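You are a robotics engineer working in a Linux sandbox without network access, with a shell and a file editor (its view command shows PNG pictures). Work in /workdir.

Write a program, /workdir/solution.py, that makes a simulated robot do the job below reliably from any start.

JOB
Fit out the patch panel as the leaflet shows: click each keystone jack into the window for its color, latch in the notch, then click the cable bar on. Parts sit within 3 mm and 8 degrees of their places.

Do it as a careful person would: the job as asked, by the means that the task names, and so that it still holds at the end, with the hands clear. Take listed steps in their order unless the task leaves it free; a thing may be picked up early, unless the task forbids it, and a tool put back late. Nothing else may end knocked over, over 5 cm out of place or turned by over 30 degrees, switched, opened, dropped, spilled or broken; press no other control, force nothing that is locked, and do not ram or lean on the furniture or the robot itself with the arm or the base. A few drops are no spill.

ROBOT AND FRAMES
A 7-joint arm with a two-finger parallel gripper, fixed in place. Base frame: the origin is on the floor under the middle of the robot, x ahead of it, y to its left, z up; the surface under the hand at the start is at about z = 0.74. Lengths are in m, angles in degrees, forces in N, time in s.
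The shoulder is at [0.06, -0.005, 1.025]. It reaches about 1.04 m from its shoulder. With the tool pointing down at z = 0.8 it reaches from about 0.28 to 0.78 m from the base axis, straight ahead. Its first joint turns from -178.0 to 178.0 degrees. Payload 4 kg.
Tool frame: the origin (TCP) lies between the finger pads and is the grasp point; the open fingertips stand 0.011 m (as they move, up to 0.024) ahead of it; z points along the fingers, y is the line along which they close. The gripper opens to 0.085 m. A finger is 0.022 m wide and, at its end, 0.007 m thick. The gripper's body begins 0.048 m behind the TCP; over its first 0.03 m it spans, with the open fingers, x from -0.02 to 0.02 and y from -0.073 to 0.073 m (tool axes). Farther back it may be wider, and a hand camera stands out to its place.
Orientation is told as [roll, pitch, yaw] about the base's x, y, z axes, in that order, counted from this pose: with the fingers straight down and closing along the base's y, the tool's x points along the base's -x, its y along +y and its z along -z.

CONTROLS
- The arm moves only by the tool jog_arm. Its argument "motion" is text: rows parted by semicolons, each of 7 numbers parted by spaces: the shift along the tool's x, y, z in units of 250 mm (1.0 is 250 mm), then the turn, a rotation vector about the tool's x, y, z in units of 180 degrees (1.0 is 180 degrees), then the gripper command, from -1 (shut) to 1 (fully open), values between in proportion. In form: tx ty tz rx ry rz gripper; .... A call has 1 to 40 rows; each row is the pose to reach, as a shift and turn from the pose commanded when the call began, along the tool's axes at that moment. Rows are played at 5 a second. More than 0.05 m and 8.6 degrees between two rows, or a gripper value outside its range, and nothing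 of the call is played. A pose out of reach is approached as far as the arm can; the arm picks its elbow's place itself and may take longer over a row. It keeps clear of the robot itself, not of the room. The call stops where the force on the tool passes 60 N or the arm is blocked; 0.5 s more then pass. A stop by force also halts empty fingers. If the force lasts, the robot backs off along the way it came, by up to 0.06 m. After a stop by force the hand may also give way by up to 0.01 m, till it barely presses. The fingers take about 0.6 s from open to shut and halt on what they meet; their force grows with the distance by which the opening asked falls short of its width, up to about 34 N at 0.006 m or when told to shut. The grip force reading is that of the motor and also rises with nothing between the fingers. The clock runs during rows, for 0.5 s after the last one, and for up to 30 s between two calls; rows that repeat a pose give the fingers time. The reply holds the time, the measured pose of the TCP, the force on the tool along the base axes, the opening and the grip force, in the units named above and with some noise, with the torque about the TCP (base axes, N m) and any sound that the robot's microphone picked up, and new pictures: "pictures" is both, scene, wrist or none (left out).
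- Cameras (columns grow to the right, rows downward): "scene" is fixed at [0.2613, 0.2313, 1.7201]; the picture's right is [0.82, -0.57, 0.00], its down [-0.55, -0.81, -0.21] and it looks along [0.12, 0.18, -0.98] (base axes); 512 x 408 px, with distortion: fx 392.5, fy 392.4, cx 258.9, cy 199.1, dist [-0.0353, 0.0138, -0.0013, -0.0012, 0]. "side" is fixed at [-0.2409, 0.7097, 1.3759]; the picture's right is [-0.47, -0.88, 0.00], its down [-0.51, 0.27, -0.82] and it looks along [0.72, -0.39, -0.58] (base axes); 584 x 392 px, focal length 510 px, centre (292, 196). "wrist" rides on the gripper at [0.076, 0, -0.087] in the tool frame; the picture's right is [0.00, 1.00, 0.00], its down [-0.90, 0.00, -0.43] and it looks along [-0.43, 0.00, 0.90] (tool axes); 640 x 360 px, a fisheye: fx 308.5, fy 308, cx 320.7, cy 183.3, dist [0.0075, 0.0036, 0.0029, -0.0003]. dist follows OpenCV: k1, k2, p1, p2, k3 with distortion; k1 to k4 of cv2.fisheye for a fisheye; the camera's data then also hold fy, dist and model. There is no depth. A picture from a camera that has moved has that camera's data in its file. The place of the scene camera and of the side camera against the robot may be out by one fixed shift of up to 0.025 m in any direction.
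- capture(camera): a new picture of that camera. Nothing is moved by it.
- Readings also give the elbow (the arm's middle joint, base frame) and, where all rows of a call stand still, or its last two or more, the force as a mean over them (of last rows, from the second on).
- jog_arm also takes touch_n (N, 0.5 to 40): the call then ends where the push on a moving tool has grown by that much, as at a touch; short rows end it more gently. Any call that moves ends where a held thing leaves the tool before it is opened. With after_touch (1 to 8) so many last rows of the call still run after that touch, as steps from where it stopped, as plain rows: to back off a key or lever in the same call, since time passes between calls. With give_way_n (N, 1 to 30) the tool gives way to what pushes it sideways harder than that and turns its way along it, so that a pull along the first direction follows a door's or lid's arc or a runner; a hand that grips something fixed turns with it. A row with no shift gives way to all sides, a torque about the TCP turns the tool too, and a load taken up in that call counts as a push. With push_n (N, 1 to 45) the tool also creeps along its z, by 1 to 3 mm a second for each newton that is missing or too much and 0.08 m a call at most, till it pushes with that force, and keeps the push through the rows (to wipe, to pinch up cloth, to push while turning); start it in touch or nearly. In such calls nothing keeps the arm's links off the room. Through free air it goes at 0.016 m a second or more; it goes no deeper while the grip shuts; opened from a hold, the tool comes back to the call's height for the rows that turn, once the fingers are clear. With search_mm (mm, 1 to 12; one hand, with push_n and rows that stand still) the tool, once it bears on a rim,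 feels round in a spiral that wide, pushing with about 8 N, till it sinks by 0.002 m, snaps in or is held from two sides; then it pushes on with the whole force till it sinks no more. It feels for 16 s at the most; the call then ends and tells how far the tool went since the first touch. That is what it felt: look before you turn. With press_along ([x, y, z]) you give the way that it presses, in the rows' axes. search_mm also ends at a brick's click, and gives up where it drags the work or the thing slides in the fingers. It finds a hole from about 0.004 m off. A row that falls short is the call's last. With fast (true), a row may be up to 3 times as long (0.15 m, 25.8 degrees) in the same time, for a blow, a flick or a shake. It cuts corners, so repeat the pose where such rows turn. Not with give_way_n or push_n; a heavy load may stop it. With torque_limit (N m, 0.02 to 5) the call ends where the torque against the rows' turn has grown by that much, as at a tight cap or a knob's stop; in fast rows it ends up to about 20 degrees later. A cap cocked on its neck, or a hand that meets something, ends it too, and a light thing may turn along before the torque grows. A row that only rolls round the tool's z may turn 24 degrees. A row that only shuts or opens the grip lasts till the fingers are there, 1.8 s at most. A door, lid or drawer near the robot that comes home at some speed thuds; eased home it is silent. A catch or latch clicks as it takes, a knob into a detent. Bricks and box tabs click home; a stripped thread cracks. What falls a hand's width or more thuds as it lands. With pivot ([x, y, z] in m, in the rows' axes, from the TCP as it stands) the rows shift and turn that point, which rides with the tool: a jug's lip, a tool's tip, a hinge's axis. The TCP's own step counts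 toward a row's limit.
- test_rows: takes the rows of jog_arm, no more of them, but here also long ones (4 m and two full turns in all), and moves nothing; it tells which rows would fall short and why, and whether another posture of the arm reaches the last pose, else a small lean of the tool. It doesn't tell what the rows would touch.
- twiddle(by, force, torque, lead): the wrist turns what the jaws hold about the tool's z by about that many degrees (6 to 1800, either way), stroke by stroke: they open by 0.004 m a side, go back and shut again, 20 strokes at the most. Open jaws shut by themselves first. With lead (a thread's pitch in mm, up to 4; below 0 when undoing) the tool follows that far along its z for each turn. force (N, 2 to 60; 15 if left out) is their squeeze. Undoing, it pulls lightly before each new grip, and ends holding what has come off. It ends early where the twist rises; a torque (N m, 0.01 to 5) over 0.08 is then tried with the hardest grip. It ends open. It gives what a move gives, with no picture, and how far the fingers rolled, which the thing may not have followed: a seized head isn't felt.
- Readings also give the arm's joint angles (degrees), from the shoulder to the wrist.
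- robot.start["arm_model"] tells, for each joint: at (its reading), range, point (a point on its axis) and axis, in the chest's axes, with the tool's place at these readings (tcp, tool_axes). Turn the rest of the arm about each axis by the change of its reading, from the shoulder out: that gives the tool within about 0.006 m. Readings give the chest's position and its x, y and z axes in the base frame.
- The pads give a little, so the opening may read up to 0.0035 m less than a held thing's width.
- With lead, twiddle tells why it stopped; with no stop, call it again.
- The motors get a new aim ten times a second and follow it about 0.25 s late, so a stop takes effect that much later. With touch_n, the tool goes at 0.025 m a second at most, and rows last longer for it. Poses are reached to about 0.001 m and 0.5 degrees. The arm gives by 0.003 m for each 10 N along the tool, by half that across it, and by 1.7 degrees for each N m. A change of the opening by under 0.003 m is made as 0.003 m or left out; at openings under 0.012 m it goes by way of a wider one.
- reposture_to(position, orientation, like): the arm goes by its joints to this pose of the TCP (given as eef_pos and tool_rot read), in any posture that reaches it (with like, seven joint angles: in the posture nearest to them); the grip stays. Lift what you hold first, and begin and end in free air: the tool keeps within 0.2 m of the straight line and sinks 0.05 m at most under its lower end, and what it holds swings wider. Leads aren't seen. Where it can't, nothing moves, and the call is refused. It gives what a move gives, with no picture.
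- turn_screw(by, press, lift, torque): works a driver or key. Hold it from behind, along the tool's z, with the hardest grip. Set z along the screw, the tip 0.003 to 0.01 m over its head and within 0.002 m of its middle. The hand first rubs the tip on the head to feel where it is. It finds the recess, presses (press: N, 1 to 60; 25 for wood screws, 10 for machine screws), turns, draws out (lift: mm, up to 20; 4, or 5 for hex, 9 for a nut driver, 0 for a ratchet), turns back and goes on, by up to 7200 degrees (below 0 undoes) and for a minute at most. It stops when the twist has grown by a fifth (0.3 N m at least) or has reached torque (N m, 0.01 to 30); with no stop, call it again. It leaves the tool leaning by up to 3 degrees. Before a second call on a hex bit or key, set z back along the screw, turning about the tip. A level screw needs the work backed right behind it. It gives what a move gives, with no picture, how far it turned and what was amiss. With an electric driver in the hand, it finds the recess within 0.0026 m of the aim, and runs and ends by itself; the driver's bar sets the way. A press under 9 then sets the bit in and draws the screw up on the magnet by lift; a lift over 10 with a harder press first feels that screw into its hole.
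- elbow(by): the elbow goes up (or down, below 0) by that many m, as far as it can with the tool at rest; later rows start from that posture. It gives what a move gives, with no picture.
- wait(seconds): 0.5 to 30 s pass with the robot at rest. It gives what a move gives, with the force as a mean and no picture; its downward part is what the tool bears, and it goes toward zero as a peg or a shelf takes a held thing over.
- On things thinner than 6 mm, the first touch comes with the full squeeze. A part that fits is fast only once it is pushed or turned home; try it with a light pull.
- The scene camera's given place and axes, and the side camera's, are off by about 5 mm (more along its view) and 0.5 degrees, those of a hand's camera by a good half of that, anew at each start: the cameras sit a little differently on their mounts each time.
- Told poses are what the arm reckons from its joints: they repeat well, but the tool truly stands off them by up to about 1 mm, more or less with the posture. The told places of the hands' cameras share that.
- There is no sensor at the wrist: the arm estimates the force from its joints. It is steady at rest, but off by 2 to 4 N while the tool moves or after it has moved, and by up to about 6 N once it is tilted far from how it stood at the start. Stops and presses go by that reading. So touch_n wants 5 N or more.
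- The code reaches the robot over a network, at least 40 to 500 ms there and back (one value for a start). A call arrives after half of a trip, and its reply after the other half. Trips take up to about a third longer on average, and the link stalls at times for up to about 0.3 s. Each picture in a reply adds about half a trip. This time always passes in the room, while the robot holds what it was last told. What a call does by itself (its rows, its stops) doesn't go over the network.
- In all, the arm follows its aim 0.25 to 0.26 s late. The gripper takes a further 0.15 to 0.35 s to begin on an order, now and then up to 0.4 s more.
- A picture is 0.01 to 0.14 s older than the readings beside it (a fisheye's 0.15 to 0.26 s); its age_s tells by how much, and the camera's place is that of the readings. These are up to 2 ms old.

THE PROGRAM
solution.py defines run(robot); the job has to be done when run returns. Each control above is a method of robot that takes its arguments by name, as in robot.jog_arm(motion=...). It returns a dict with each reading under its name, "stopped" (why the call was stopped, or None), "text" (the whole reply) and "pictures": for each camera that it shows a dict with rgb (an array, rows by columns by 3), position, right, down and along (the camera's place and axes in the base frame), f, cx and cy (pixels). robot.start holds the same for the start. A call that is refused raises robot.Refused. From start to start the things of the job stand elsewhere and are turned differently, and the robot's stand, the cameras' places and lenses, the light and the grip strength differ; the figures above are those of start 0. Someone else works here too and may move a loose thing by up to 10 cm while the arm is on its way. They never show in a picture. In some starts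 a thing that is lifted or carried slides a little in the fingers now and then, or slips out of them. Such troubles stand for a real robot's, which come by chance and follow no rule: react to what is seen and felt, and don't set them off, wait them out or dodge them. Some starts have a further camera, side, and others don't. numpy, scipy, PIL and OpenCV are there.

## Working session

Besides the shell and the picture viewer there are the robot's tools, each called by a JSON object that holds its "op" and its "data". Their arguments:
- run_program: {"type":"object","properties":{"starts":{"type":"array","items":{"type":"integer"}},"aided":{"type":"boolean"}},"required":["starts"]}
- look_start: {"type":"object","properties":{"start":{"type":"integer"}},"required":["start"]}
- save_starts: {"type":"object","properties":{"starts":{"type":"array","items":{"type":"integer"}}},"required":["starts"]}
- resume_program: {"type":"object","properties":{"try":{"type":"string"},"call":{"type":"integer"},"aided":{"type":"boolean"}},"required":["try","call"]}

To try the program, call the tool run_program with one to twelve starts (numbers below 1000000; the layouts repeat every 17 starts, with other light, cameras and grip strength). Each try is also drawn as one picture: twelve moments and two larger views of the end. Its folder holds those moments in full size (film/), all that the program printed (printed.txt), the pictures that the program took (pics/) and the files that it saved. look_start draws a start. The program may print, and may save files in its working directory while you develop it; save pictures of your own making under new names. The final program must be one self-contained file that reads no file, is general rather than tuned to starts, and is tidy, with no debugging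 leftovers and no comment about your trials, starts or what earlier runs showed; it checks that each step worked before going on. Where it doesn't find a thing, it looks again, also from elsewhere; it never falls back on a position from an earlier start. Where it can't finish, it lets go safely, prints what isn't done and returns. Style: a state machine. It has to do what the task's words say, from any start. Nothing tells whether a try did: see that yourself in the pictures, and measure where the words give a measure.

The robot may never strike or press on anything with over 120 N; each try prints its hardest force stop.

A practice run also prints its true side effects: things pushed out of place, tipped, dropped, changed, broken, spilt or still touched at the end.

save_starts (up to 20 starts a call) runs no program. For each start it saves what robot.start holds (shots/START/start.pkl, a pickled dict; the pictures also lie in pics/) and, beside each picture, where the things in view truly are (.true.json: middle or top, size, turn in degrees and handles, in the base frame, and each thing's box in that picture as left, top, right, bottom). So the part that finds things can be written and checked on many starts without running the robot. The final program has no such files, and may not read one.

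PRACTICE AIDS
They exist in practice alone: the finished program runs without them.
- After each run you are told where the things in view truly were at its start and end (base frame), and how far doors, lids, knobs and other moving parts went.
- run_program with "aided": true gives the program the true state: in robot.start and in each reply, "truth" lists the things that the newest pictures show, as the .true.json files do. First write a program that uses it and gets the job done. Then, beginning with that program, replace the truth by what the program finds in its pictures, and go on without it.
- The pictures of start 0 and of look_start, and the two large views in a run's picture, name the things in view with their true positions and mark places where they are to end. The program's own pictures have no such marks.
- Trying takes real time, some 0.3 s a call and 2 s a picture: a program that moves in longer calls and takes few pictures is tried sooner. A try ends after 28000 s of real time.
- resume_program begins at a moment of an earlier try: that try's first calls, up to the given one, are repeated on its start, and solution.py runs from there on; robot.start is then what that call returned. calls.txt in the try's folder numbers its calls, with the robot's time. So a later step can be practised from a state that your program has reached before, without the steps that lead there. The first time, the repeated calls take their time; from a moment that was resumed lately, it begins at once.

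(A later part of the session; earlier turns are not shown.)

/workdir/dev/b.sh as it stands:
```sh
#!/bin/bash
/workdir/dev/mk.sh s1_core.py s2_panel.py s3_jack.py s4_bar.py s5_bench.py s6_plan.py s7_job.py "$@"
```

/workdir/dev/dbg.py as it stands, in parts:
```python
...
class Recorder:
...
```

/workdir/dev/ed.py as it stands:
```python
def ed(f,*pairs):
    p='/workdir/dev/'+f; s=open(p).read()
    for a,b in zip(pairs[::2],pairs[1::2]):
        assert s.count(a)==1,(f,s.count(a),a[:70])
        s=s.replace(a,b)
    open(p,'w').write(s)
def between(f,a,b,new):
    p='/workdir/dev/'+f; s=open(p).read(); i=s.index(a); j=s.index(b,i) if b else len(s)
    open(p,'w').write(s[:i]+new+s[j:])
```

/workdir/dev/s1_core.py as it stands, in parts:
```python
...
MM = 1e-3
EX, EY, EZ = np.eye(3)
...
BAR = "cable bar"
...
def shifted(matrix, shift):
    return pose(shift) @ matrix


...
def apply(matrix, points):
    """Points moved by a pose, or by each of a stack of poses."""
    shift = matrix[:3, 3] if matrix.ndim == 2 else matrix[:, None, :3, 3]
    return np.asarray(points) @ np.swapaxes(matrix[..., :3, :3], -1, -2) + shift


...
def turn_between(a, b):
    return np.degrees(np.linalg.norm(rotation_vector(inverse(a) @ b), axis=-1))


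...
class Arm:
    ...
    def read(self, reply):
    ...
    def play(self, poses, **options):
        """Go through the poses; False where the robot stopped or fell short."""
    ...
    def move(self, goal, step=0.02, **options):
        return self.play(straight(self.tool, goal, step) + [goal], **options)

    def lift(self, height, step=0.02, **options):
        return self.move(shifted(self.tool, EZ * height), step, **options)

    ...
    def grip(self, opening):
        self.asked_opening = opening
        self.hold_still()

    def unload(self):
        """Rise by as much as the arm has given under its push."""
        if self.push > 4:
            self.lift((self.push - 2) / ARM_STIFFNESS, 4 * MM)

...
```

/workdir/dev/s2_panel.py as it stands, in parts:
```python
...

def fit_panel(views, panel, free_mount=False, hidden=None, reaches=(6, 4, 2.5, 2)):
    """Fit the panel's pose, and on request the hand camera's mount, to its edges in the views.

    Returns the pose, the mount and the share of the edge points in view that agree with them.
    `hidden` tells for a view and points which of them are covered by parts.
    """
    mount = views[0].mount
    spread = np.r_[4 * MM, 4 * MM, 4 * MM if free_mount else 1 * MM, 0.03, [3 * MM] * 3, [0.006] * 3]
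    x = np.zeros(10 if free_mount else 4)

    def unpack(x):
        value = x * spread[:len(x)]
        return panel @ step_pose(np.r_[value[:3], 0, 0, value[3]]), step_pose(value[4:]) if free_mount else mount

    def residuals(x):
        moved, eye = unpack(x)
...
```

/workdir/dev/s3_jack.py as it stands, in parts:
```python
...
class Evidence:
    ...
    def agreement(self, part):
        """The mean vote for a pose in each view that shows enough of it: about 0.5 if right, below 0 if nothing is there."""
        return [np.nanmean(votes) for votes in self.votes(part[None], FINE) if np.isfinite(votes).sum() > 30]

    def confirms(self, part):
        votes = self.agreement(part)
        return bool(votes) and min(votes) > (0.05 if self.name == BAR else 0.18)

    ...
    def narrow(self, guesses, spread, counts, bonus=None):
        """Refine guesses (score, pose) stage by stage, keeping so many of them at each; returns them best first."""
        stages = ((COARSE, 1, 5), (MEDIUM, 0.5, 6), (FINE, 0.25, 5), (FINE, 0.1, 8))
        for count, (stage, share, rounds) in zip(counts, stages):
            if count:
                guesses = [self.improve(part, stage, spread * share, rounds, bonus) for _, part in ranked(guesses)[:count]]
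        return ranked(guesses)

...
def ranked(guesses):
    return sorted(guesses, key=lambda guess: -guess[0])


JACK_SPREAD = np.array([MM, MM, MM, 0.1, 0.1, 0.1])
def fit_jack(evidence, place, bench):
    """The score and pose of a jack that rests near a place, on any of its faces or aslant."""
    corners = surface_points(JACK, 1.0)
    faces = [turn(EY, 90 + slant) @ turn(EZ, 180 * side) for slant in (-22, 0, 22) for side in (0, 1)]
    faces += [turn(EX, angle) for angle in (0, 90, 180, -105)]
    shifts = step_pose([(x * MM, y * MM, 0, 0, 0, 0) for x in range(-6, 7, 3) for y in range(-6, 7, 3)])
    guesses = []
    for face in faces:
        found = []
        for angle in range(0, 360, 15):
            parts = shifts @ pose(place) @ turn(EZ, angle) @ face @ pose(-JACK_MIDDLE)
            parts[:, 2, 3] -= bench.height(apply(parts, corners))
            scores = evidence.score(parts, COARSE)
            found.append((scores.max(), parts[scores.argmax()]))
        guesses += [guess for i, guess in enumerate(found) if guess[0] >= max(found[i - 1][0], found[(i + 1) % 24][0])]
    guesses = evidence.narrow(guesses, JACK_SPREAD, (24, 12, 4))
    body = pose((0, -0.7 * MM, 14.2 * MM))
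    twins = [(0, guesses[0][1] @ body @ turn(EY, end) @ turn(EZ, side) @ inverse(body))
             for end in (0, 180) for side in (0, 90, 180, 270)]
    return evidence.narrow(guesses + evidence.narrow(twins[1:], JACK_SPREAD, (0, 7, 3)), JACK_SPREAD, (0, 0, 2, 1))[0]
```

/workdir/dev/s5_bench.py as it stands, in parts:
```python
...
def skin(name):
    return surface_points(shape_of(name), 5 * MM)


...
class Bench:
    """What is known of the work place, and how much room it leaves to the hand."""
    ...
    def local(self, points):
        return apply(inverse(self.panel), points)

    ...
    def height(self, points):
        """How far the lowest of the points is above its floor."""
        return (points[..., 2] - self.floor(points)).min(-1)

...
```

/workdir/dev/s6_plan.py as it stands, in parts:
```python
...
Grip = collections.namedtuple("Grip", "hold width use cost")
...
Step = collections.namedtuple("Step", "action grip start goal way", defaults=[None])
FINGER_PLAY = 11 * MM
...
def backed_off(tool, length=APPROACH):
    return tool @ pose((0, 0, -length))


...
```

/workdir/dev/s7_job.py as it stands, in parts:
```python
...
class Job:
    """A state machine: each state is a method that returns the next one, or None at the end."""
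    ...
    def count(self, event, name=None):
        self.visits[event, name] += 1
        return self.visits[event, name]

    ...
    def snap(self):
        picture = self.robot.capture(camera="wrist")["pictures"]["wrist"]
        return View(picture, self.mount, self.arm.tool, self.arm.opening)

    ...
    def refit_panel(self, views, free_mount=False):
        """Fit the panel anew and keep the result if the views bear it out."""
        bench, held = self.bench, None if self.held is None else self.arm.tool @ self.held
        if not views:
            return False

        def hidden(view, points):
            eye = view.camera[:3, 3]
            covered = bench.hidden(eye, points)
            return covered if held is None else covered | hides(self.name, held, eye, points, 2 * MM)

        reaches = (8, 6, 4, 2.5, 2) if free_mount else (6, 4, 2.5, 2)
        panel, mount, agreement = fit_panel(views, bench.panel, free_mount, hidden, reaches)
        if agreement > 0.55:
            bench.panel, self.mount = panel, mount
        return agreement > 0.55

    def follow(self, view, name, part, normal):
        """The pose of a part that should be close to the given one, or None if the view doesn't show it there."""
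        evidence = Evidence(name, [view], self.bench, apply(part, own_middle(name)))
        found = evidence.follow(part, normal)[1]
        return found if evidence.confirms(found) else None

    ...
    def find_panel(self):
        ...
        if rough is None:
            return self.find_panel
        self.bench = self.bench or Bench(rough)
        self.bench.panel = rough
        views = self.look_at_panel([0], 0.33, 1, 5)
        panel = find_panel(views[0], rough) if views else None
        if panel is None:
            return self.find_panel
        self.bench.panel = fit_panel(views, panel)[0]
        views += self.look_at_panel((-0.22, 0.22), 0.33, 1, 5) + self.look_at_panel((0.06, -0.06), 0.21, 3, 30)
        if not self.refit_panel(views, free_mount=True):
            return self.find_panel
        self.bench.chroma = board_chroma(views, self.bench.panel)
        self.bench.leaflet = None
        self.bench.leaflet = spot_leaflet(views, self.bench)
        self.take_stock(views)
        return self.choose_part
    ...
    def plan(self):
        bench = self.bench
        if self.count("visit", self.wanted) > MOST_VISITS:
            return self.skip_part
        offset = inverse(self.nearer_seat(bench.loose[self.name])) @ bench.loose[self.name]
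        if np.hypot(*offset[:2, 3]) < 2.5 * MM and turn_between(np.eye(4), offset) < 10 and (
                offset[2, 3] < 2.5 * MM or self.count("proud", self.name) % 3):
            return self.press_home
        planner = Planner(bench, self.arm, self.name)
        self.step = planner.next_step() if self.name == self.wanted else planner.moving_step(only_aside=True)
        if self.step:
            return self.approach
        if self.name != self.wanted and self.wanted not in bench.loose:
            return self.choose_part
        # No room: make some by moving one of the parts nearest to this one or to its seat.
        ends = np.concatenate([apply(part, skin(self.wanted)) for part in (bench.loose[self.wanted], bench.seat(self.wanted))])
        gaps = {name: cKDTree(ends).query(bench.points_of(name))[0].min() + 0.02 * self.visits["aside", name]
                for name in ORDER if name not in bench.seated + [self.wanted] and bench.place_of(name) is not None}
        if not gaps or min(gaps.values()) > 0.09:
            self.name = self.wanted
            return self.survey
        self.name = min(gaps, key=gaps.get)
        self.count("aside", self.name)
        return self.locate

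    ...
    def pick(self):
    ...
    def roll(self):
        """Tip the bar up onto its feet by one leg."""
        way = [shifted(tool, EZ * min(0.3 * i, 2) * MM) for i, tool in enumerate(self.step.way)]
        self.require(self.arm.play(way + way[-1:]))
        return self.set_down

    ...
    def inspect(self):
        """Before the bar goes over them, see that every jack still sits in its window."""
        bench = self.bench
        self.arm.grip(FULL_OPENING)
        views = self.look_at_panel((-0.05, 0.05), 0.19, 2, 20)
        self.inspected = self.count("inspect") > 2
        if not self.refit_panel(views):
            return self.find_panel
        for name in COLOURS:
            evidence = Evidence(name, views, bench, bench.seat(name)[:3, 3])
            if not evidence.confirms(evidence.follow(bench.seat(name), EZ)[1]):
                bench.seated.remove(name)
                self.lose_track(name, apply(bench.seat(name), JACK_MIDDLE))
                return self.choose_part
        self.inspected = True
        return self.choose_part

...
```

```bash
cd /workdir/runs; grep -n "panel " 017_start0/log.txt | head -40; echo; grep -n "panel " 018_start0/log.txt | head; echo; grep -A16 "^line_up" 017_start0/log.txt | cut -c1-210 | head -70
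```

```text
1:find_panel None  call 0 clock 0 cpu 0
2:      panel [-0.18 -0.27 -2.54] mm [0.   0.   0.16] deg agree 1.00
3:      panel [ 1.76 -0.82  2.29] mm [ 0.    0.   -0.15] deg agree 0.95
41:      panel [-0.38  0.15  0.47] mm [0.   0.   0.14] deg agree 0.78
76:      panel [-0.67 -0.16 -0.17] mm [0.   0.   0.05] deg agree 0.87
127:      panel [ 0.29  0.42 -0.24] mm [ 0.    0.   -0.13] deg agree 0.89
231:      panel [0.21 0.14 0.33] mm [0.   0.   0.01] deg agree 0.94
339:      panel [-0.91  0.23  0.08] mm [ 0.    0.   -0.09] deg agree 0.97
389:      panel [1.67 0.1  1.76] mm [ 0.    0.   -0.25] deg agree 0.80
436:      panel [0.35 0.13 0.66] mm [ 0.    0.   -0.02] deg agree 0.89
470:      panel [ 0.56 -0.24 -0.06] mm [0.   0.   0.11] deg agree 0.90

1:find_panel None  call 0 clock 1672 cpu 0
2:      panel [ 0.39 -0.1  -2.82] mm [0.   0.   0.21] deg agree 0.90
3:      panel [-1.48 -2.17  2.81] mm [ 0.    0.   -0.17] deg agree 0.94
6:      panel [ 0.1   0.06 -0.14] mm [0.   0.   0.03] deg agree 0.95
29:      panel [ 0.46 -0.26  3.61] mm [ 0.    0.   -0.05] deg agree 1.00
51:      panel [-0.35  0.56 -3.22] mm [0.   0.   0.03] deg agree 0.88

line_up blue  call 66 clock 145 cpu 11
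      panel [-0.38  0.15  0.47] mm [0.   0.   0.14] deg agree 0.78
      follow blue [ 0.14 -0.32  0.08] mm [ 0.   -0.06  0.  ] deg
      confirms blue [0.51]
enter blue  call 67 clock 145 cpu 11
   [68] {'touch_n': 6} [-85.89   0.24  40.68] F [0.3, -2.1, 0.2] w 0.0175 stopped in row 6: the force on the tool changed by as much a []
   [69] {'push_n': 8, 'search_mm': 4} [-84.06  -1.89  34.08] F [0.28, -2.36, 6.21] w 0.0175 stopped in row 5: it sank and bears again, or is held from t ['the tool went since the first touch: [0.0, -0.0024, -0.
   [70] {'push_n': 15} [-84.05  -1.18  33.68] F [-0.99, -4.47, 13.02] w 0.0175  []
   [71] {'push_n': 25} [-84.12  -0.83  32.58] F [-2.16, -7.6, 22.98] w 0.0175  ['heard: snap']
check_seat blue  call 74 clock 161 cpu 12
      follow blue [ 0.18 -0.19  0.04] mm [0.   0.   1.18] deg
      confirms blue [0.44]
choose_part blue  call 75 clock 161 cpu 12
locate orange  call 75 clock 161 cpu 12
      confirms orange [0.53 0.55 0.56]
plan orange  call 82 clock 178 cpu 14
      step move stand w 17 tilt 44/45 strain 0.0/0.2 [-140.88 -115.35   -2.72] -> [-209.6     8.49  -11.  ]
--
line_up orange  call 103 clock 223 cpu 15
      panel [-0.67 -0.16 -0.17] mm [0.   0.   0.05] deg agree 0.87
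      follow orange [-0.16 -0.12 -0.9 ] mm [ 0.    1.08 -0.  ] deg
      confirms orange [0.48]
enter orange  call 104 clock 223 cpu 15
   [105] {'touch_n': 6} [-60.12  -0.53  41.95] F [1.0, -2.0, 0.1] w 0.0175 stopped in row 6: the force on the tool changed by as much a []
   [106] {'push_n': 8, 'search_mm': 4} [-59.21  -1.6   35.45] F [0.92, -2.83, 6.03] w 0.0175 stopped in row 5: it sank and bears again, or is held from t ['the tool went since the first touch: [-0.0009, -0.0014
   [107] {'push_n': 15} [-59.49  -0.61  35.35] F [-0.66, -4.67, 13.14] w 0.0175  []
   [108] {'push_n': 25} [-59.49  -0.46  35.15] F [-2.5, -8.04, 23.47] w 0.0175  []
   [109] {'push_n': 35} [-59.34  -0.04  34.15] F [-3.49, -10.46, 32.94] w 0.0175  ['heard: snap']
check_seat orange  call 112 clock 240 cpu 15
      follow orange [ 0.75 -0.22  0.11] mm [0.   0.   3.86] deg
      confirms orange [0.46]
choose_part orange  call 113 clock 240 cpu 15
locate green  call 113 clock 240 cpu 15
      confirms green [0.55 0.54 0.57]
      confirms white [0.03]
--
line_up green  call 161 clock 350 cpu 25
      panel [ 0.29  0.42 -0.24] mm [ 0.    0.   -0.13] deg agree 0.89
      follow green [ 0.01 -0.27 -0.01] mm [ 0.    0.35 -0.  ] deg
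      confirms green [0.49]
enter green  call 162 clock 350 cpu 26
   [163] {'touch_n': 6} [-35.66  -0.69  40.79] F [1.1, -2.1, 0.8] w 0.0175 stopped in row 6: the force on the tool changed by as much a []
   [164] {'push_n': 8, 'search_mm': 4} [-35.95  -0.83  36.19] F [0.2, -3.06, 6.84] w 0.0175  ['the tool went since the first touch: [-0.0003, -0.0002, 0.0]']
   [165] {'push_n': 15} [-35.81  -0.55  35.99] F [-2.61, -4.3, 13.46] w 0.0175  []
   [166] {'push_n': 25} [-35.95  -0.41  34.79] F [-3.48, -7.29, 22.52] w 0.0175  ['heard: snap']
check_seat green  call 169 clock 379 cpu 26
      follow green [ 0.68 -0.07  0.06] mm [0.   0.   0.61] deg
      confirms green [0.43]
choose_part green  call 170 clock 379 cpu 26
locate white  call 170 clock 379 cpu 26
      confirms white [-0.19 -0.11 -0.23]
locate white  call 177 clock 396 cpu 28
      confirms white [ 0.08 -0.01  0.09]
--
line_up white  call 438 clock 1016 cpu 102
      panel [0.21 0.14 0.33] mm [0.   0.   0.01] deg agree 0.94
      follow white [-0.53 -0.14  0.32] mm [-0.    3.14  0.  ] deg
      confirms white [0.39]
enter white  call 439 clock 1016 cpu 102
   [440] {'touch_n': 6} [-11.76  -1.08  34.96] F [1.4, -1.3, 0.9] w 0.0175 stopped in row 6: the force on the tool changed by as much a []
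   [441] {'push_n': 15} [-12.11  -0.3   34.96] F [0.07, -5.72, 13.22] w 0.0175  []
   [442] {'push_n': 25} [-12.04  -0.23  34.86] F [-2.35, -8.47, 23.68] w 0.0175  []
   [443] {'push_n': 35} [-11.83  -0.3   33.96] F [-3.87, -12.19, 33.21] w 0.0175  ['heard: snap']
check_seat white  call 446 clock 1030 cpu 102
      follow white [0.32 0.19 0.02] mm [ 0.    0.   -0.25] deg
      confirms white [0.33]
choose_part white  call 447 clock 1030 cpu 102
locate red  call 447 clock 1030 cpu 102
      confirms red [0.57 0.56 0.63]
plan red  call 454 clock 1044 cpu 104
```

```bash
cd /workdir/dev; cat > /tmp/e1.py <<'EOF'
exec(open('/workdir/dev/ed.py').read())
ed('s2_panel.py',
'def fit_panel(views, panel, free_mount=False, hidden=None, reaches=(6, 4, 2.5, 2)):',
'def fit_panel(views, panel, free_height=False, free_mount=False, hidden=None, reaches=(6, 4, 2.5, 2)):',
'''"""Fit the panel's pose, and on request the hand camera's mount, to its edges in the views.''',
'''"""Fit the panel's pose, on request with its height and the hand camera's mount, to its edges in the views.''',
'4 * MM if free_mount else 1 * MM, 0.03','4 * MM * free_height, 0.03')
ed('s7_job.py',
'fit_panel(views, bench.panel, free_mount, hidden, reaches)','fit_panel(views, bench.panel, free_mount, free_mount, hidden, reaches)',
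'self.bench.panel = fit_panel(views, panel)[0]','self.bench.panel = fit_panel(views, panel, free_height=True)[0]',
'''        if np.hypot(*offset[:2, 3]) < 2.5 * MM and turn_between(np.eye(4), offset) < 10 and (
                offset[2, 3] < 2.5 * MM or self.count("proud", self.name) % 3):
''','''        if np.hypot(*offset[:2, 3]) < 4 * MM and turn_between(np.eye(4), offset) < 15 and (
                offset[2, 3] < 1.5 * MM or self.count("proud", self.name) % 3):
''',
'''            if not evidence.confirms(evidence.follow(bench.seat(name), EZ)[1]):
''','''            votes = evidence.agreement(evidence.follow(bench.seat(name), EZ)[1])
            if votes and np.mean(votes) < 0.1:
''')
ed('s3_jack.py',
'''    guesses = evidence.narrow(guesses, JACK_SPREAD, (24, 12, 4))
''','''    guesses = evidence.narrow(guesses, JACK_SPREAD, (24, 12, 4))
    seat = bench.seat(evidence.name)
    if np.linalg.norm((place - seat[:3, 3])[:2]) < 0.025:
        guesses = ranked(guesses + [evidence.follow(shifted(seat, EZ * rise * MM), EZ) for rise in (0, 2, 5)])
''')
EOF
python /tmp/e1.py; echo "PRESEATED=COLOURS; SKIP_INSPECT=False" > opt.py; ./b.sh dbg.py opt.py; tail -5 ../runs/017_start0/calls.txt | cut -c1-200
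```

```text
727 1664.5 s jog_arm
728 1666.8 s jog_arm
729 1668.6 s jog_arm
730 1668.8 s capture
731 1671.5 s jog_arm
```

{"op": "resume_program", "data": {"try": "017_start0", "call": 730}}

```text
start 0: the program ran to its end; ended at 2219 s after 242 calls; force stops 0; side effects: none; picture: runs/019_start0/film.png
truly, at the start (base frame, m): blue keystone middle [0.339, 0.318, 0.756], turned 96.0 degrees; orange keystone middle [0.201, 0.457, 0.756], turned 12.0 degrees; green keystone middle [0.643, 0.299, 0.756], turned 167.0 degrees; white keystone middle [0.249, 0.427, 0.756], turned 34.0 degrees; red keystone middle [0.308, 0.713, 0.751], turned 16.0 degrees; yellow keystone middle [0.606, 0.347, 0.756], turned 144.0 degrees; purple keystone middle [0.445, 0.58, 0.751], turned 65.0 degrees; pink keystone middle [0.558, 0.27, 0.756], turned 65.0 degrees; cable bar middle [0.566, 0.483, 0.752], turned -9.0 degrees; panel kit board middle [0.385, 0.428, 0.748], turned -45.0 degrees; patch panel middle [0.396, 0.438, 0.759], turned -45.0 degrees
truly, at the end (base frame, m): blue keystone middle [0.338, 0.5, 0.766], turned -45.0 degrees; orange keystone middle [0.355, 0.483, 0.766], turned -45.0 degrees; green keystone middle [0.372, 0.466, 0.766], turned -45.0 degrees; white keystone middle [0.389, 0.449, 0.766], turned -45.0 degrees; red keystone middle [0.406, 0.432, 0.766], turned -45.0 degrees; yellow keystone middle [0.423, 0.415, 0.766], turned -45.0 degrees; purple keystone middle [0.44, 0.398, 0.766], turned -45.0 degrees; pink keystone middle [0.456, 0.381, 0.766], turned -45.0 degrees; cable bar middle [0.396, 0.44, 0.781], turned 135.0 degrees; patch panel middle [0.396, 0.44, 0.759], turned -45.0 degrees; panel kit board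 middle [0.386, 0.428, 0.748], turned -45.0 degrees; panel leaflet middle [0.69, 0.65, 0.873], turned -47.0 degrees
All eight jacks and the cable bar are clicked in.
calls 240 clock 2219.1 cpu 47
```

```bash
cd /workdir/runs; cut -c1-230 019_start0/log.txt | head -150
```

```text
find_panel None  call 0 clock 1672 cpu 0
      panel [-1.02 -0.04 -3.22] mm [0.   0.   0.16] deg agree 0.90
      panel [-1.5  -2.21  2.96] mm [ 0.    0.   -0.14] deg agree 0.94
choose_part None  call 18 clock 1713 cpu 8
inspect None  call 18 clock 1713 cpu 8
      panel [0.02 0.02 0.  ] mm [ 0.  0. -0.] deg agree 0.89
      follow blue [-0.06 -0.06  0.2 ] mm [ 0.    0.   -1.03] deg
      follow orange [-0.35 -1.05  0.1 ] mm [ 0.    0.   -0.46] deg
      follow green [-0.2  -0.17  0.33] mm [ 0.    0.   -2.48] deg
      follow white [ 0.01 -1.09  0.34] mm [0.   0.   1.15] deg
      follow red [-0.07 -0.38  0.19] mm [0.   0.   0.29] deg
      follow yellow [ 0.3  -0.12  0.17] mm [0.   0.   2.78] deg
      follow purple [ 0.33 -0.2   0.19] mm [0.   0.   1.25] deg
      follow pink [ 0.52 -0.36  0.25] mm [0.   0.   2.36] deg
choose_part None  call 27 clock 1743 cpu 16
locate cable bar  call 27 clock 1743 cpu 16
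locate_bar cable bar  call 27 clock 1743 cpu 16
      confirms cable bar [0.19 0.28 0.18 0.31]
plan cable bar  call 36 clock 1771 cpu 18
      step move move w 12 tilt 3/3 strain 0.3/0.0 [ 75.75 169.22  -3.87] -> [185.2  -15.    -1.78]
approach cable bar  call 37 clock 1771 cpu 19
      follow cable bar [-0.1   0.01 -0.06] mm [0.   0.03 0.01] deg
      confirms cable bar [0.32]
pick cable bar  call 40 clock 1779 cpu 19
   [42] {'touch_n': 8} [ 98.98 136.31  12.26] F [-0.3, -1.6, 0.8] w 0.0231  []
      width 10.1 [ 0.58 -0.98  0.  ] mm [0. 0. 0.] deg
carry cable bar  call 43 clock 1785 cpu 19
set_down cable bar  call 45 clock 1790 cpu 19
   [46] {'touch_n': 5} [225.27 -15.43  15.26] F [-0.3, -0.1, -0.5] w 0.0101 stopped in row 5: the force on the tool changed by as much a []
locate cable bar  call 48 clock 1796 cpu 19
locate_bar cable bar  call 48 clock 1796 cpu 19
      confirms cable bar [0.25 0.27 0.26 0.3 ]
plan cable bar  call 57 clock 1815 cpu 21
      step roll roll w 15 tilt 32/61 strain 0.9/0.6 [187.12 -15.39  -1.97] -> [179.34 -15.35 -11.  ]
approach cable bar  call 58 clock 1815 cpu 21
      follow cable bar [-0.59  0.19 -0.14] mm [-0.   -0.03 -0.02] deg
      confirms cable bar [0.38]
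pick cable bar  call 61 clock 1823 cpu 21
   [63] {'touch_n': 8} [214.22  96.09  16.56] F [1.7, -2.1, 2.0] w 0.0255  []
      width 14.7 [ 0.    1.26 -0.3 ] mm [0. 0. 0.] deg
roll cable bar  call 64 clock 1829 cpu 21
set_down cable bar  call 65 clock 1834 cpu 21
   [66] {'touch_n': 5} [159.7   95.62  16.76] F [-1.8, 1.2, -1.4] w 0.0147 stopped in row 3: the force on the tool changed by as much a []
locate cable bar  call 68 clock 1839 cpu 21
locate_bar cable bar  call 68 clock 1839 cpu 21
      confirms cable bar [-0.19 -0.05 -0.14 -0.07]
survey cable bar  call 77 clock 1858 cpu 23
locate cable bar  call 90 clock 1887 cpu 28
locate_bar cable bar  call 90 clock 1887 cpu 28
      confirms cable bar [0.24 0.34 0.21 0.26]
plan cable bar  call 99 clock 1911 cpu 30
      step move move w 12 tilt 3/3 strain 0.0/0.0 [156.99 -19.82  -2.23] -> [215.2  -15.    -1.78]
approach cable bar  call 100 clock 1911 cpu 30
      follow cable bar [-0.08  0.1   0.04] mm [ 0.   -0.13 -0.01] deg
      confirms cable bar [0.33]
pick cable bar  call 103 clock 1922 cpu 30
   [105] {'touch_n': 8} [196.28 -11.17  15.66] F [1.1, -0.9, 0.8] w 0.0227  []
      width 10.1 [-0.23 -0.62  0.  ] mm [0. 0. 0.] deg
carry cable bar  call 106 clock 1928 cpu 30
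set_down cable bar  call 108 clock 1932 cpu 30
   [109] {'touch_n': 5} [255.39 -14.03  15.86] F [-0.3, -1.7, 3.0] w 0.0101  []
locate cable bar  call 111 clock 1937 cpu 30
locate_bar cable bar  call 111 clock 1937 cpu 30
      confirms cable bar [0.23 0.25 0.27 0.29]
plan cable bar  call 120 clock 1956 cpu 32
      step roll roll w 15 tilt 32/61 strain 0.0/1.0 [216.83 -14.74  -2.4 ] -> [209.04 -14.74 -11.  ]
approach cable bar  call 121 clock 1956 cpu 32
      follow cable bar [ 0.56  0.23 -0.51] mm [ 0.   -0.08  0.05] deg
      confirms cable bar [0.36]
pick cable bar  call 124 clock 1966 cpu 33
   [126] {'touch_n': 8} [ 244.16 -126.03   16.26] F [0.5, -1.5, 1.9] w 0.0255  []
      width 14.7 [ 0.   0.  -0.4] mm [0. 0. 0.] deg
roll cable bar  call 127 clock 1972 cpu 33
set_down cable bar  call 128 clock 1977 cpu 33
   [129] {'touch_n': 5} [ 188.44 -126.14   16.96] F [-0.7, 0.7, -0.2] w 0.0147 stopped in row 3: the force on the tool changed by as much a []
locate cable bar  call 131 clock 1982 cpu 33
locate_bar cable bar  call 131 clock 1982 cpu 33
      confirms cable bar [-0.19 -0.07 -0.02 -0.19]
survey cable bar  call 140 clock 2004 cpu 34
locate cable bar  call 153 clock 2036 cpu 40
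locate_bar cable bar  call 153 clock 2036 cpu 40
      confirms cable bar [0.2  0.24 0.25 0.34]
plan cable bar  call 162 clock 2060 cpu 41
      step move move w 12 tilt 3/3 strain 0.0/0.0 [185.58 -11.74  -2.47] -> [245.2  -15.    -1.78]
approach cable bar  call 163 clock 2060 cpu 42
      follow cable bar [ 1.56 -0.03 -0.05] mm [-0.   -0.13  0.  ] deg
      confirms cable bar [0.39]
pick cable bar  call 166 clock 2067 cpu 42
   [168] {'touch_n': 8} [225.33 -21.16  14.86] F [-0.3, -0.8, -0.5] w 0.0231  []
      width 10.1 [ 0.09 -0.23  0.  ] mm [0. 0. 0.] deg
carry cable bar  call 169 clock 2073 cpu 42
set_down cable bar  call 171 clock 2076 cpu 42
   [172] {'touch_n': 5} [286.01 -15.25  15.26] F [-1.6, -1.6, 2.7] w 0.0101  []
locate cable bar  call 174 clock 2082 cpu 42
locate_bar cable bar  call 174 clock 2082 cpu 42
      confirms cable bar [0.24 0.24 0.24 0.25]
plan cable bar  call 183 clock 2100 cpu 44
      step roll roll w 15 tilt 32/61 strain 0.0/1.1 [248.24 -14.89  -2.13] -> [240.45 -14.9  -11.  ]
approach cable bar  call 184 clock 2100 cpu 44
      follow cable bar [-0.43  0.12 -0.18] mm [-0.  0.  0.] deg
      confirms cable bar [0.36]
pick cable bar  call 187 clock 2109 cpu 44
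   [189] {'touch_n': 8} [ 274.57 -126.33   16.46] F [0.1, -1.6, -0.6] w 0.0255  []
      width 14.7 [ 0.   -0.77  0.24] mm [0. 0. 0.] deg
roll cable bar  call 190 clock 2115 cpu 44
set_down cable bar  call 191 clock 2120 cpu 44
   [192] {'touch_n': 5} [ 220.33 -125.95   16.86] F [-1.9, 0.3, 0.3] w 0.0147 stopped in row 3: the force on the tool changed by as much a []
locate cable bar  call 194 clock 2124 cpu 44
locate_bar cable bar  call 194 clock 2124 cpu 44
      confirms cable bar [0.34 0.37 0.36 0.37]
plan cable bar  call 203 clock 2146 cpu 46
      step seat seat w 12 tilt 0/0 strain 0.0/0.0 [244.22 -14.39 -10.65] -> [-0.  0.  0.]
approach cable bar  call 204 clock 2146 cpu 46
      follow cable bar [-0.25  0.33 -0.06] mm [-0.    0.   -0.03] deg
      confirms cable bar [0.37]
pick cable bar  call 207 clock 2155 cpu 46
   [209] {'touch_n': 8} [243.72 -15.22  46.36] F [0.3, 0.3, -0.5] w 0.0227  []
      width 11.9 [-0.1   0.   -0.38] mm [0. 0. 0.] deg
carry cable bar  call 210 clock 2161 cpu 46
line_up cable bar  call 212 clock 2168 cpu 46
      panel [-0.15  0.18  0.  ] mm [ 0.    0.   -0.11] deg agree 0.98
      follow cable bar [-1.88  0.13 -0.58] mm [-0.   -0.08  0.  ] deg
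      confirms cable bar [0.61]
enter cable bar  call 213 clock 2168 cpu 47
   [214] {'touch_n': 6} [-1.49  0.83 58.76] F [0.6, -0.8, 2.8] w 0.0119  []
   [215] {'push_n': 15} [-1.49  0.69 58.36] F [-0.5, -2.95, 11.64] w 0.0119  []
   [216] {'push_n': 25} [-1.35  0.55 57.36] F [-2.71, -5.87, 22.45] w 0.0119  ['heard: snap']
press_home cable bar  call 219 clock 2179 cpu 47
   [222] {'touch_n': 6} [-102.96    0.05   67.96] F [-0.2, -0.8, 0.6] w 0.0 stopped in row 8: the force on the tool changed by as much a []
   [223] {'push_n': 15} [-103.17    0.4    67.76] F [-2.11, -4.91, 12.94] w 0.0  []
   [224] {'push_n': 25} [-103.1     0.61   67.76] F [-3.93, -8.66, 23.81] w 0.0  []
   [225] {'push_n': 35} [-103.1     0.61   67.66] F [-5.6, -12.05, 33.61] w 0.0  []
   [226] {'push_n': 45} [-103.24    0.61   67.96] F [-7.28, -15.44, 43.42] w 0.0  []
   [230] {'touch_n': 6} [103.23   0.91  68.16] F [-0.9, -1.0, 1.8] w 0.0 stopped in row 8: the force on the tool changed by as much a []
   [231] {'push_n': 15} [103.3    0.98  67.96] F [-3.98, -3.87, 13.15] w 0.0  []
   [232] {'push_n': 25} [103.3    1.13  67.96] F [-6.7, -6.45, 23.73] w 0.0  []
   [233] {'push_n': 35} [103.3    1.13  67.86] F [-9.28, -8.89, 33.6] w 0.0  []
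   [234] {'push_n': 45} [103.38   1.2   67.86] F [-11.81, -11.29, 43.44] w 0.0  []
check_seat cable bar  call 237 clock 2215 cpu 47
      follow cable bar [ 0.23  0.07 -0.01] mm [0.   0.   0.37] deg
      confirms cable bar [0.48]
choose_part cable bar  call 238 clock 2215 cpu 47
finish cable bar  call 238 clock 2215 cpu 47
```

View /workdir/runs/019_start0/film.png

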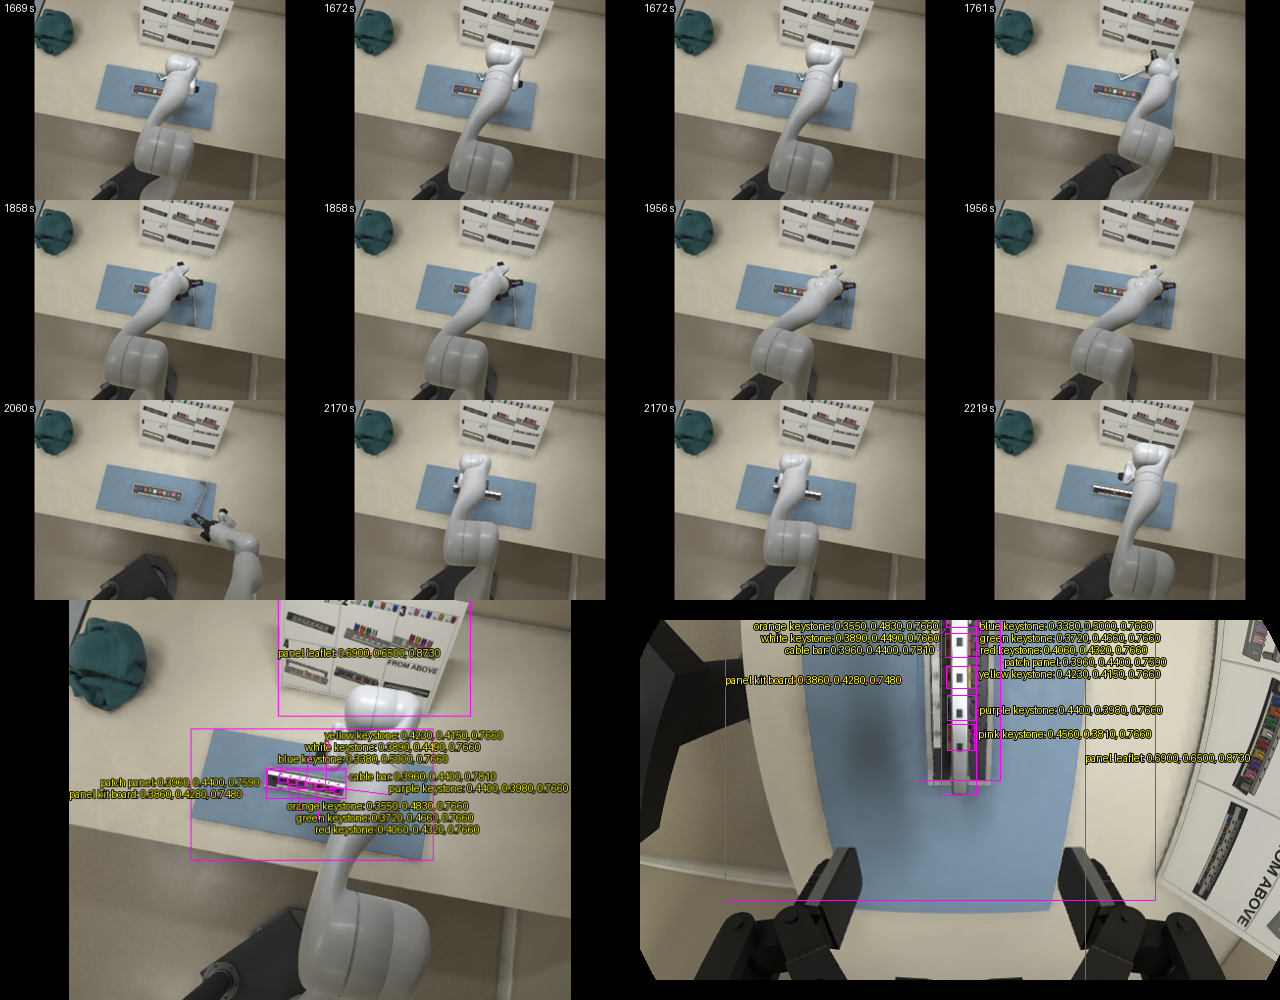

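```bash
cd /workdir/dev; ls ../runs/019_start0/c00*.pkl | tr '\n' ' ' | cut -c1-1200; echo; sed -n 785,802p ../runs/019_start0/calls.txt
cat > x_roll.py <<'EOF'

def run(robot):
    import pickle
    rec=Recorder(robot); d=pickle.load(open('/workdir/runs/019_start0/c0060.pkl','rb')); st=d['state']
    rec.start=dict(robot.start); 
    r=robot.capture(camera='wrist'); rec.start=dict(d['arm'],pictures=d['pictures'])
    job=Job(rec); rec.job=job
    b=Bench(st['bench']['panel']); b.__dict__.update(st['bench']); job.bench=b; job.mount=st['mount']; job.name=job.wanted=BAR
    s=st['step']; job.step=Step(s[0],Grip(*s[1]),*s[2:])
    job.arm.asked_opening=job.arm.opening
    job.pick()
    way=[shifted(tool, EZ * min(0.3 * i, 2) * MM) for i, tool in enumerate(job.step.way)]
    ims=[job.snap().rgb]
    for k in range(0,len(way),4):
        job.arm.play(way[k:k+4]+[way[k:k+4][-1]]); ims.append(job.snap().rgb); print(job.arm.opening)
    ims=ims[:6]
    cv2.imwrite('roll.png',np.vstack([np.hstack(ims[:2]),np.hstack(ims[2:4]),np.hstack(ims[4:6])])[...,::-1].astype(np.uint8))
EOF
./b.sh dbg.py x_roll.py
```

```text
../runs/019_start0/c0002.pkl ../runs/019_start0/c0004.pkl ../runs/019_start0/c0006.pkl ../runs/019_start0/c0008.pkl ../runs/019_start0/c0010.pkl ../runs/019_start0/c0012.pkl ../runs/019_start0/c0014.pkl ../runs/019_start0/c0016.pkl ../runs/019_start0/c0018.pkl ../runs/019_start0/c0021.pkl ../runs/019_start0/c0023.pkl ../runs/019_start0/c0025.pkl ../runs/019_start0/c0027.pkl ../runs/019_start0/c0030.pkl ../runs/019_start0/c0032.pkl ../runs/019_start0/c0034.pkl ../runs/019_start0/c0036.pkl ../runs/019_start0/c0040.pkl ../runs/019_start0/c0051.pkl ../runs/019_start0/c0053.pkl ../runs/019_start0/c0055.pkl ../runs/019_start0/c0057.pkl ../runs/019_start0/c0061.pkl ../runs/019_start0/c0071.pkl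 ../runs/019_start0/c0073.pkl ../runs/019_start0/c0075.pkl ../runs/019_start0/c0077.pkl ../runs/019_start0/c0080.pkl ../runs/019_start0/c0082.pkl ../runs/019_start0/c0084.pkl ../runs/019_start0/c0086.pkl ../runs/019_start0/c0088.pkl ../runs/019_start0/c0090.pkl ../runs/019_start0/c0093.pkl ../runs/019_start0/c0095.pkl ../runs/019_start0/c0097.pkl ../runs/019_start0/c0099.pkl 

785 1806.5 s capture
786 1809.3 s jog_arm
787 1809.6 s capture
788 1814.6 s jog_arm
789 1814.9 s capture
790 1817.0 s test_rows
791 1819.3 s jog_arm
792 1823.3 s jog_arm
793 1823.5 s capture
794 1825.4 s jog_arm
795 1827.1 s jog_arm
796 1829.0 s jog_arm
797 1833.8 s jog_arm
798 1835.1 s jog_arm
799 1837.1 s jog_arm
800 1838.8 s jog_arm
801 1841.1 s jog_arm
802 1844.9 s jog_arm
```

```bash
cd /workdir/dev; sed -i 's/c0060.pkl/c0061.pkl/' x_roll.py; ./b.sh dbg.py x_roll.py
```

```text
(no output)
```

{"op": "resume_program", "data": {"try": "019_start0", "call": 793}}

```text
start 0: the program ran to its end; ended at 1840 s after 15 calls; force stops 0; side effects: pp bar is still touched; picture: runs/020_start0/film.png
truly, at the start (base frame, m): blue keystone middle [0.339, 0.318, 0.756], turned 96.0 degrees; orange keystone middle [0.201, 0.457, 0.756], turned 12.0 degrees; green keystone middle [0.643, 0.299, 0.756], turned 167.0 degrees; white keystone middle [0.249, 0.427, 0.756], turned 34.0 degrees; red keystone middle [0.308, 0.713, 0.751], turned 16.0 degrees; yellow keystone middle [0.606, 0.347, 0.756], turned 144.0 degrees; purple keystone middle [0.445, 0.58, 0.751], turned 65.0 degrees; pink keystone middle [0.558, 0.27, 0.756], turned 65.0 degrees; cable bar middle [0.566, 0.483, 0.752], turned -9.0 degrees; panel kit board middle [0.385, 0.428, 0.748], turned -45.0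 degrees; patch panel middle [0.396, 0.438, 0.759], turned -45.0 degrees
truly, at the end (base frame, m): blue keystone middle [0.337, 0.499, 0.766], turned -45.0 degrees; orange keystone middle [0.354, 0.482, 0.766], turned -45.0 degrees; green keystone middle [0.371, 0.465, 0.766], turned -45.0 degrees; white keystone middle [0.388, 0.449, 0.766], turned -45.0 degrees; red keystone middle [0.405, 0.432, 0.766], turned -45.0 degrees; yellow keystone middle [0.422, 0.415, 0.766], turned -45.0 degrees; purple keystone middle [0.439, 0.398, 0.766], turned -45.0 degrees; pink keystone middle [0.456, 0.381, 0.766], turned -45.0 degrees; cable bar middle [0.511, 0.299, 0.771], turned 46.0 degrees; patch panel middle [0.396, 0.439, 0.759], turned -45.0 degrees; panel kit board middle [0.386, 0.428, 0.748], turned -45.0 degrees; panel leaflet middle [0.69, 0.65, 0.873], turned -47.0 degrees
0.0147
0.0147
0.0147
0.0147
0.0147
```

View /workdir/runs/020_start0/roll.png

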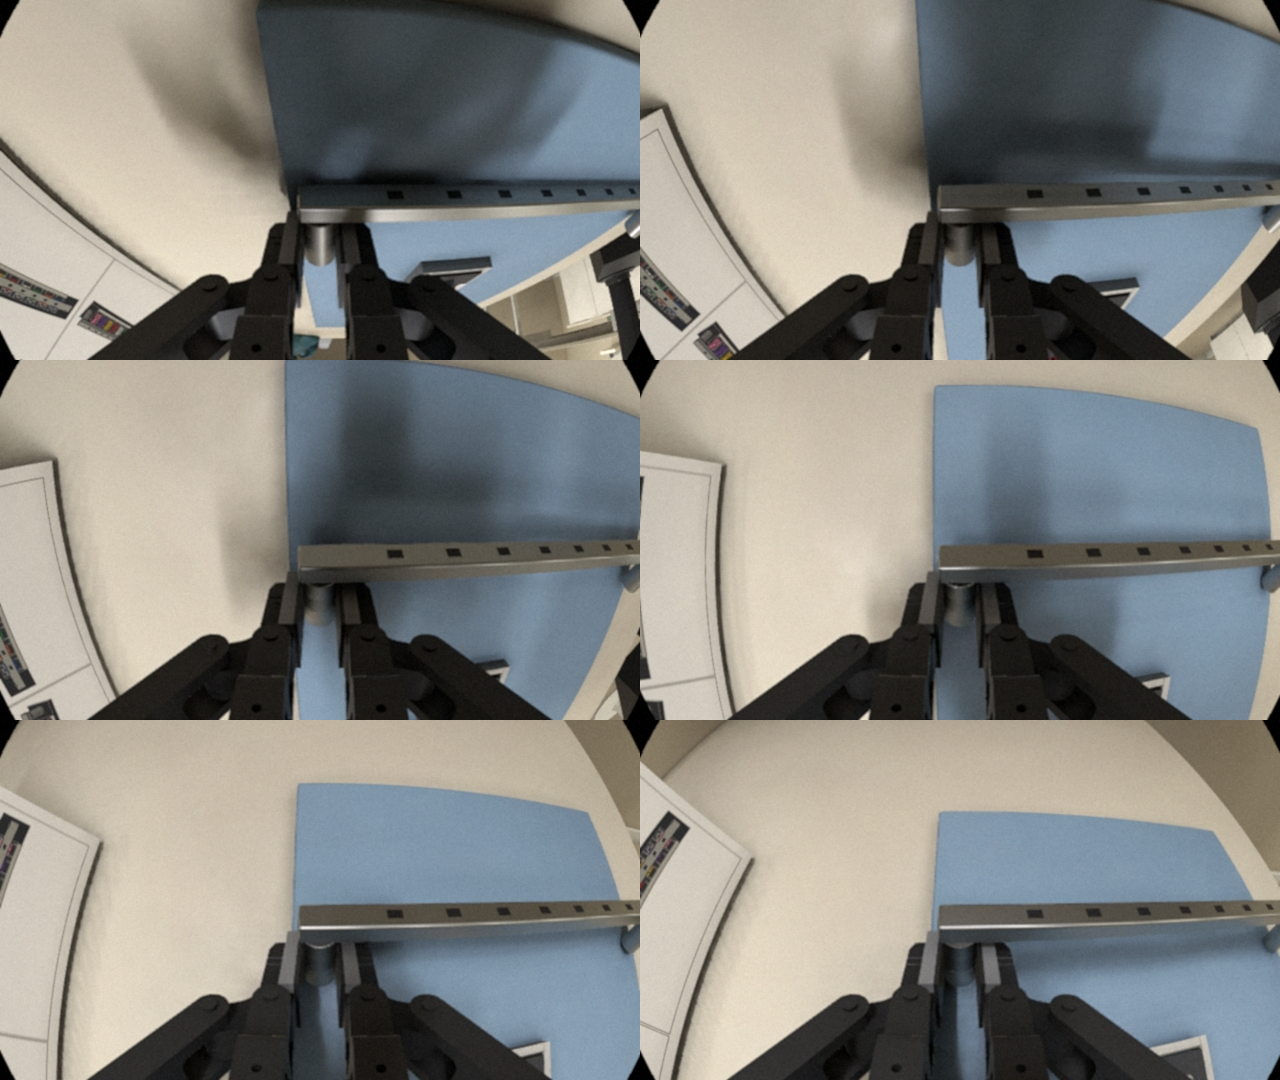

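```bash
cd /workdir/dev; python - <<'EOF'
s=open('x_roll.py').read()
i=s.index("    way=[")
s=s[:i]+'''    job.roll(); arm=job.arm; ims=[job.snap().rgb]
    gap = b.height(apply(arm.tool @ job.held, skin(BAR))); print('gap',gap,b.local(arm.tool[:3,3]))
    arm.lift(-gap - 2.5 * MM, step=4 * MM, touch_n=5); print(b.local(arm.tool[:3,3]))
    ims.append(job.snap().rgb)
    arm.unload(); arm.grip(job.step.grip.width+FINGER_PLAY); ims.append(job.snap().rgb)
    for k in range(3):
        arm.move(backed_off(arm.tool,.008)); ims.append(job.snap().rgb)
    cv2.imwrite('roll.png',np.vstack([np.hstack(ims[:2]),np.hstack(ims[2:4]),np.hstack(ims[4:6])])[...,::-1].astype(np.uint8))
'''
open('x_roll.py','w').write(s)
EOF
./b.sh dbg.py x_roll.py
```

```text
(no output)
```

{"op": "resume_program", "data": {"try": "019_start0", "call": 793}}

```text
start 0: the program ran to its end; ended at 1843 s after 16 calls; force stops 0; side effects: none; picture: runs/021_start0/film.png
truly, at the start (base frame, m): blue keystone middle [0.339, 0.318, 0.756], turned 96.0 degrees; orange keystone middle [0.201, 0.457, 0.756], turned 12.0 degrees; green keystone middle [0.643, 0.299, 0.756], turned 167.0 degrees; white keystone middle [0.249, 0.427, 0.756], turned 34.0 degrees; red keystone middle [0.308, 0.713, 0.751], turned 16.0 degrees; yellow keystone middle [0.606, 0.347, 0.756], turned 144.0 degrees; purple keystone middle [0.445, 0.58, 0.751], turned 65.0 degrees; pink keystone middle [0.558, 0.27, 0.756], turned 65.0 degrees; cable bar middle [0.566, 0.483, 0.752], turned -9.0 degrees; panel kit board middle [0.385, 0.428, 0.748], turned -45.0 degrees; patch panel middle [0.396, 0.438, 0.759], turned -45.0 degrees
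truly, at the end (base frame, m): blue keystone middle [0.337, 0.499, 0.766], turned -45.0 degrees; orange keystone middle [0.354, 0.482, 0.766], turned -45.0 degrees; green keystone middle [0.371, 0.465, 0.766], turned -45.0 degrees; white keystone middle [0.388, 0.449, 0.766], turned -45.0 degrees; red keystone middle [0.405, 0.432, 0.766], turned -45.0 degrees; yellow keystone middle [0.422, 0.415, 0.766], turned -45.0 degrees; purple keystone middle [0.439, 0.398, 0.766], turned -45.0 degrees; pink keystone middle [0.456, 0.381, 0.766], turned -45.0 degrees; cable bar middle [0.51, 0.299, 0.77], turned 46.0 degrees; patch panel middle [0.396, 0.439, 0.759], turned -45.0 degrees; panel kit board middle [0.386, 0.428, 0.748], turned -45.0 degrees; panel leaflet middle [0.69, 0.65, 0.873], turned -47.0 degrees
gap 0.0028438009383107143 [0.16 0.1  0.02]
[0.16 0.09 0.02]
```

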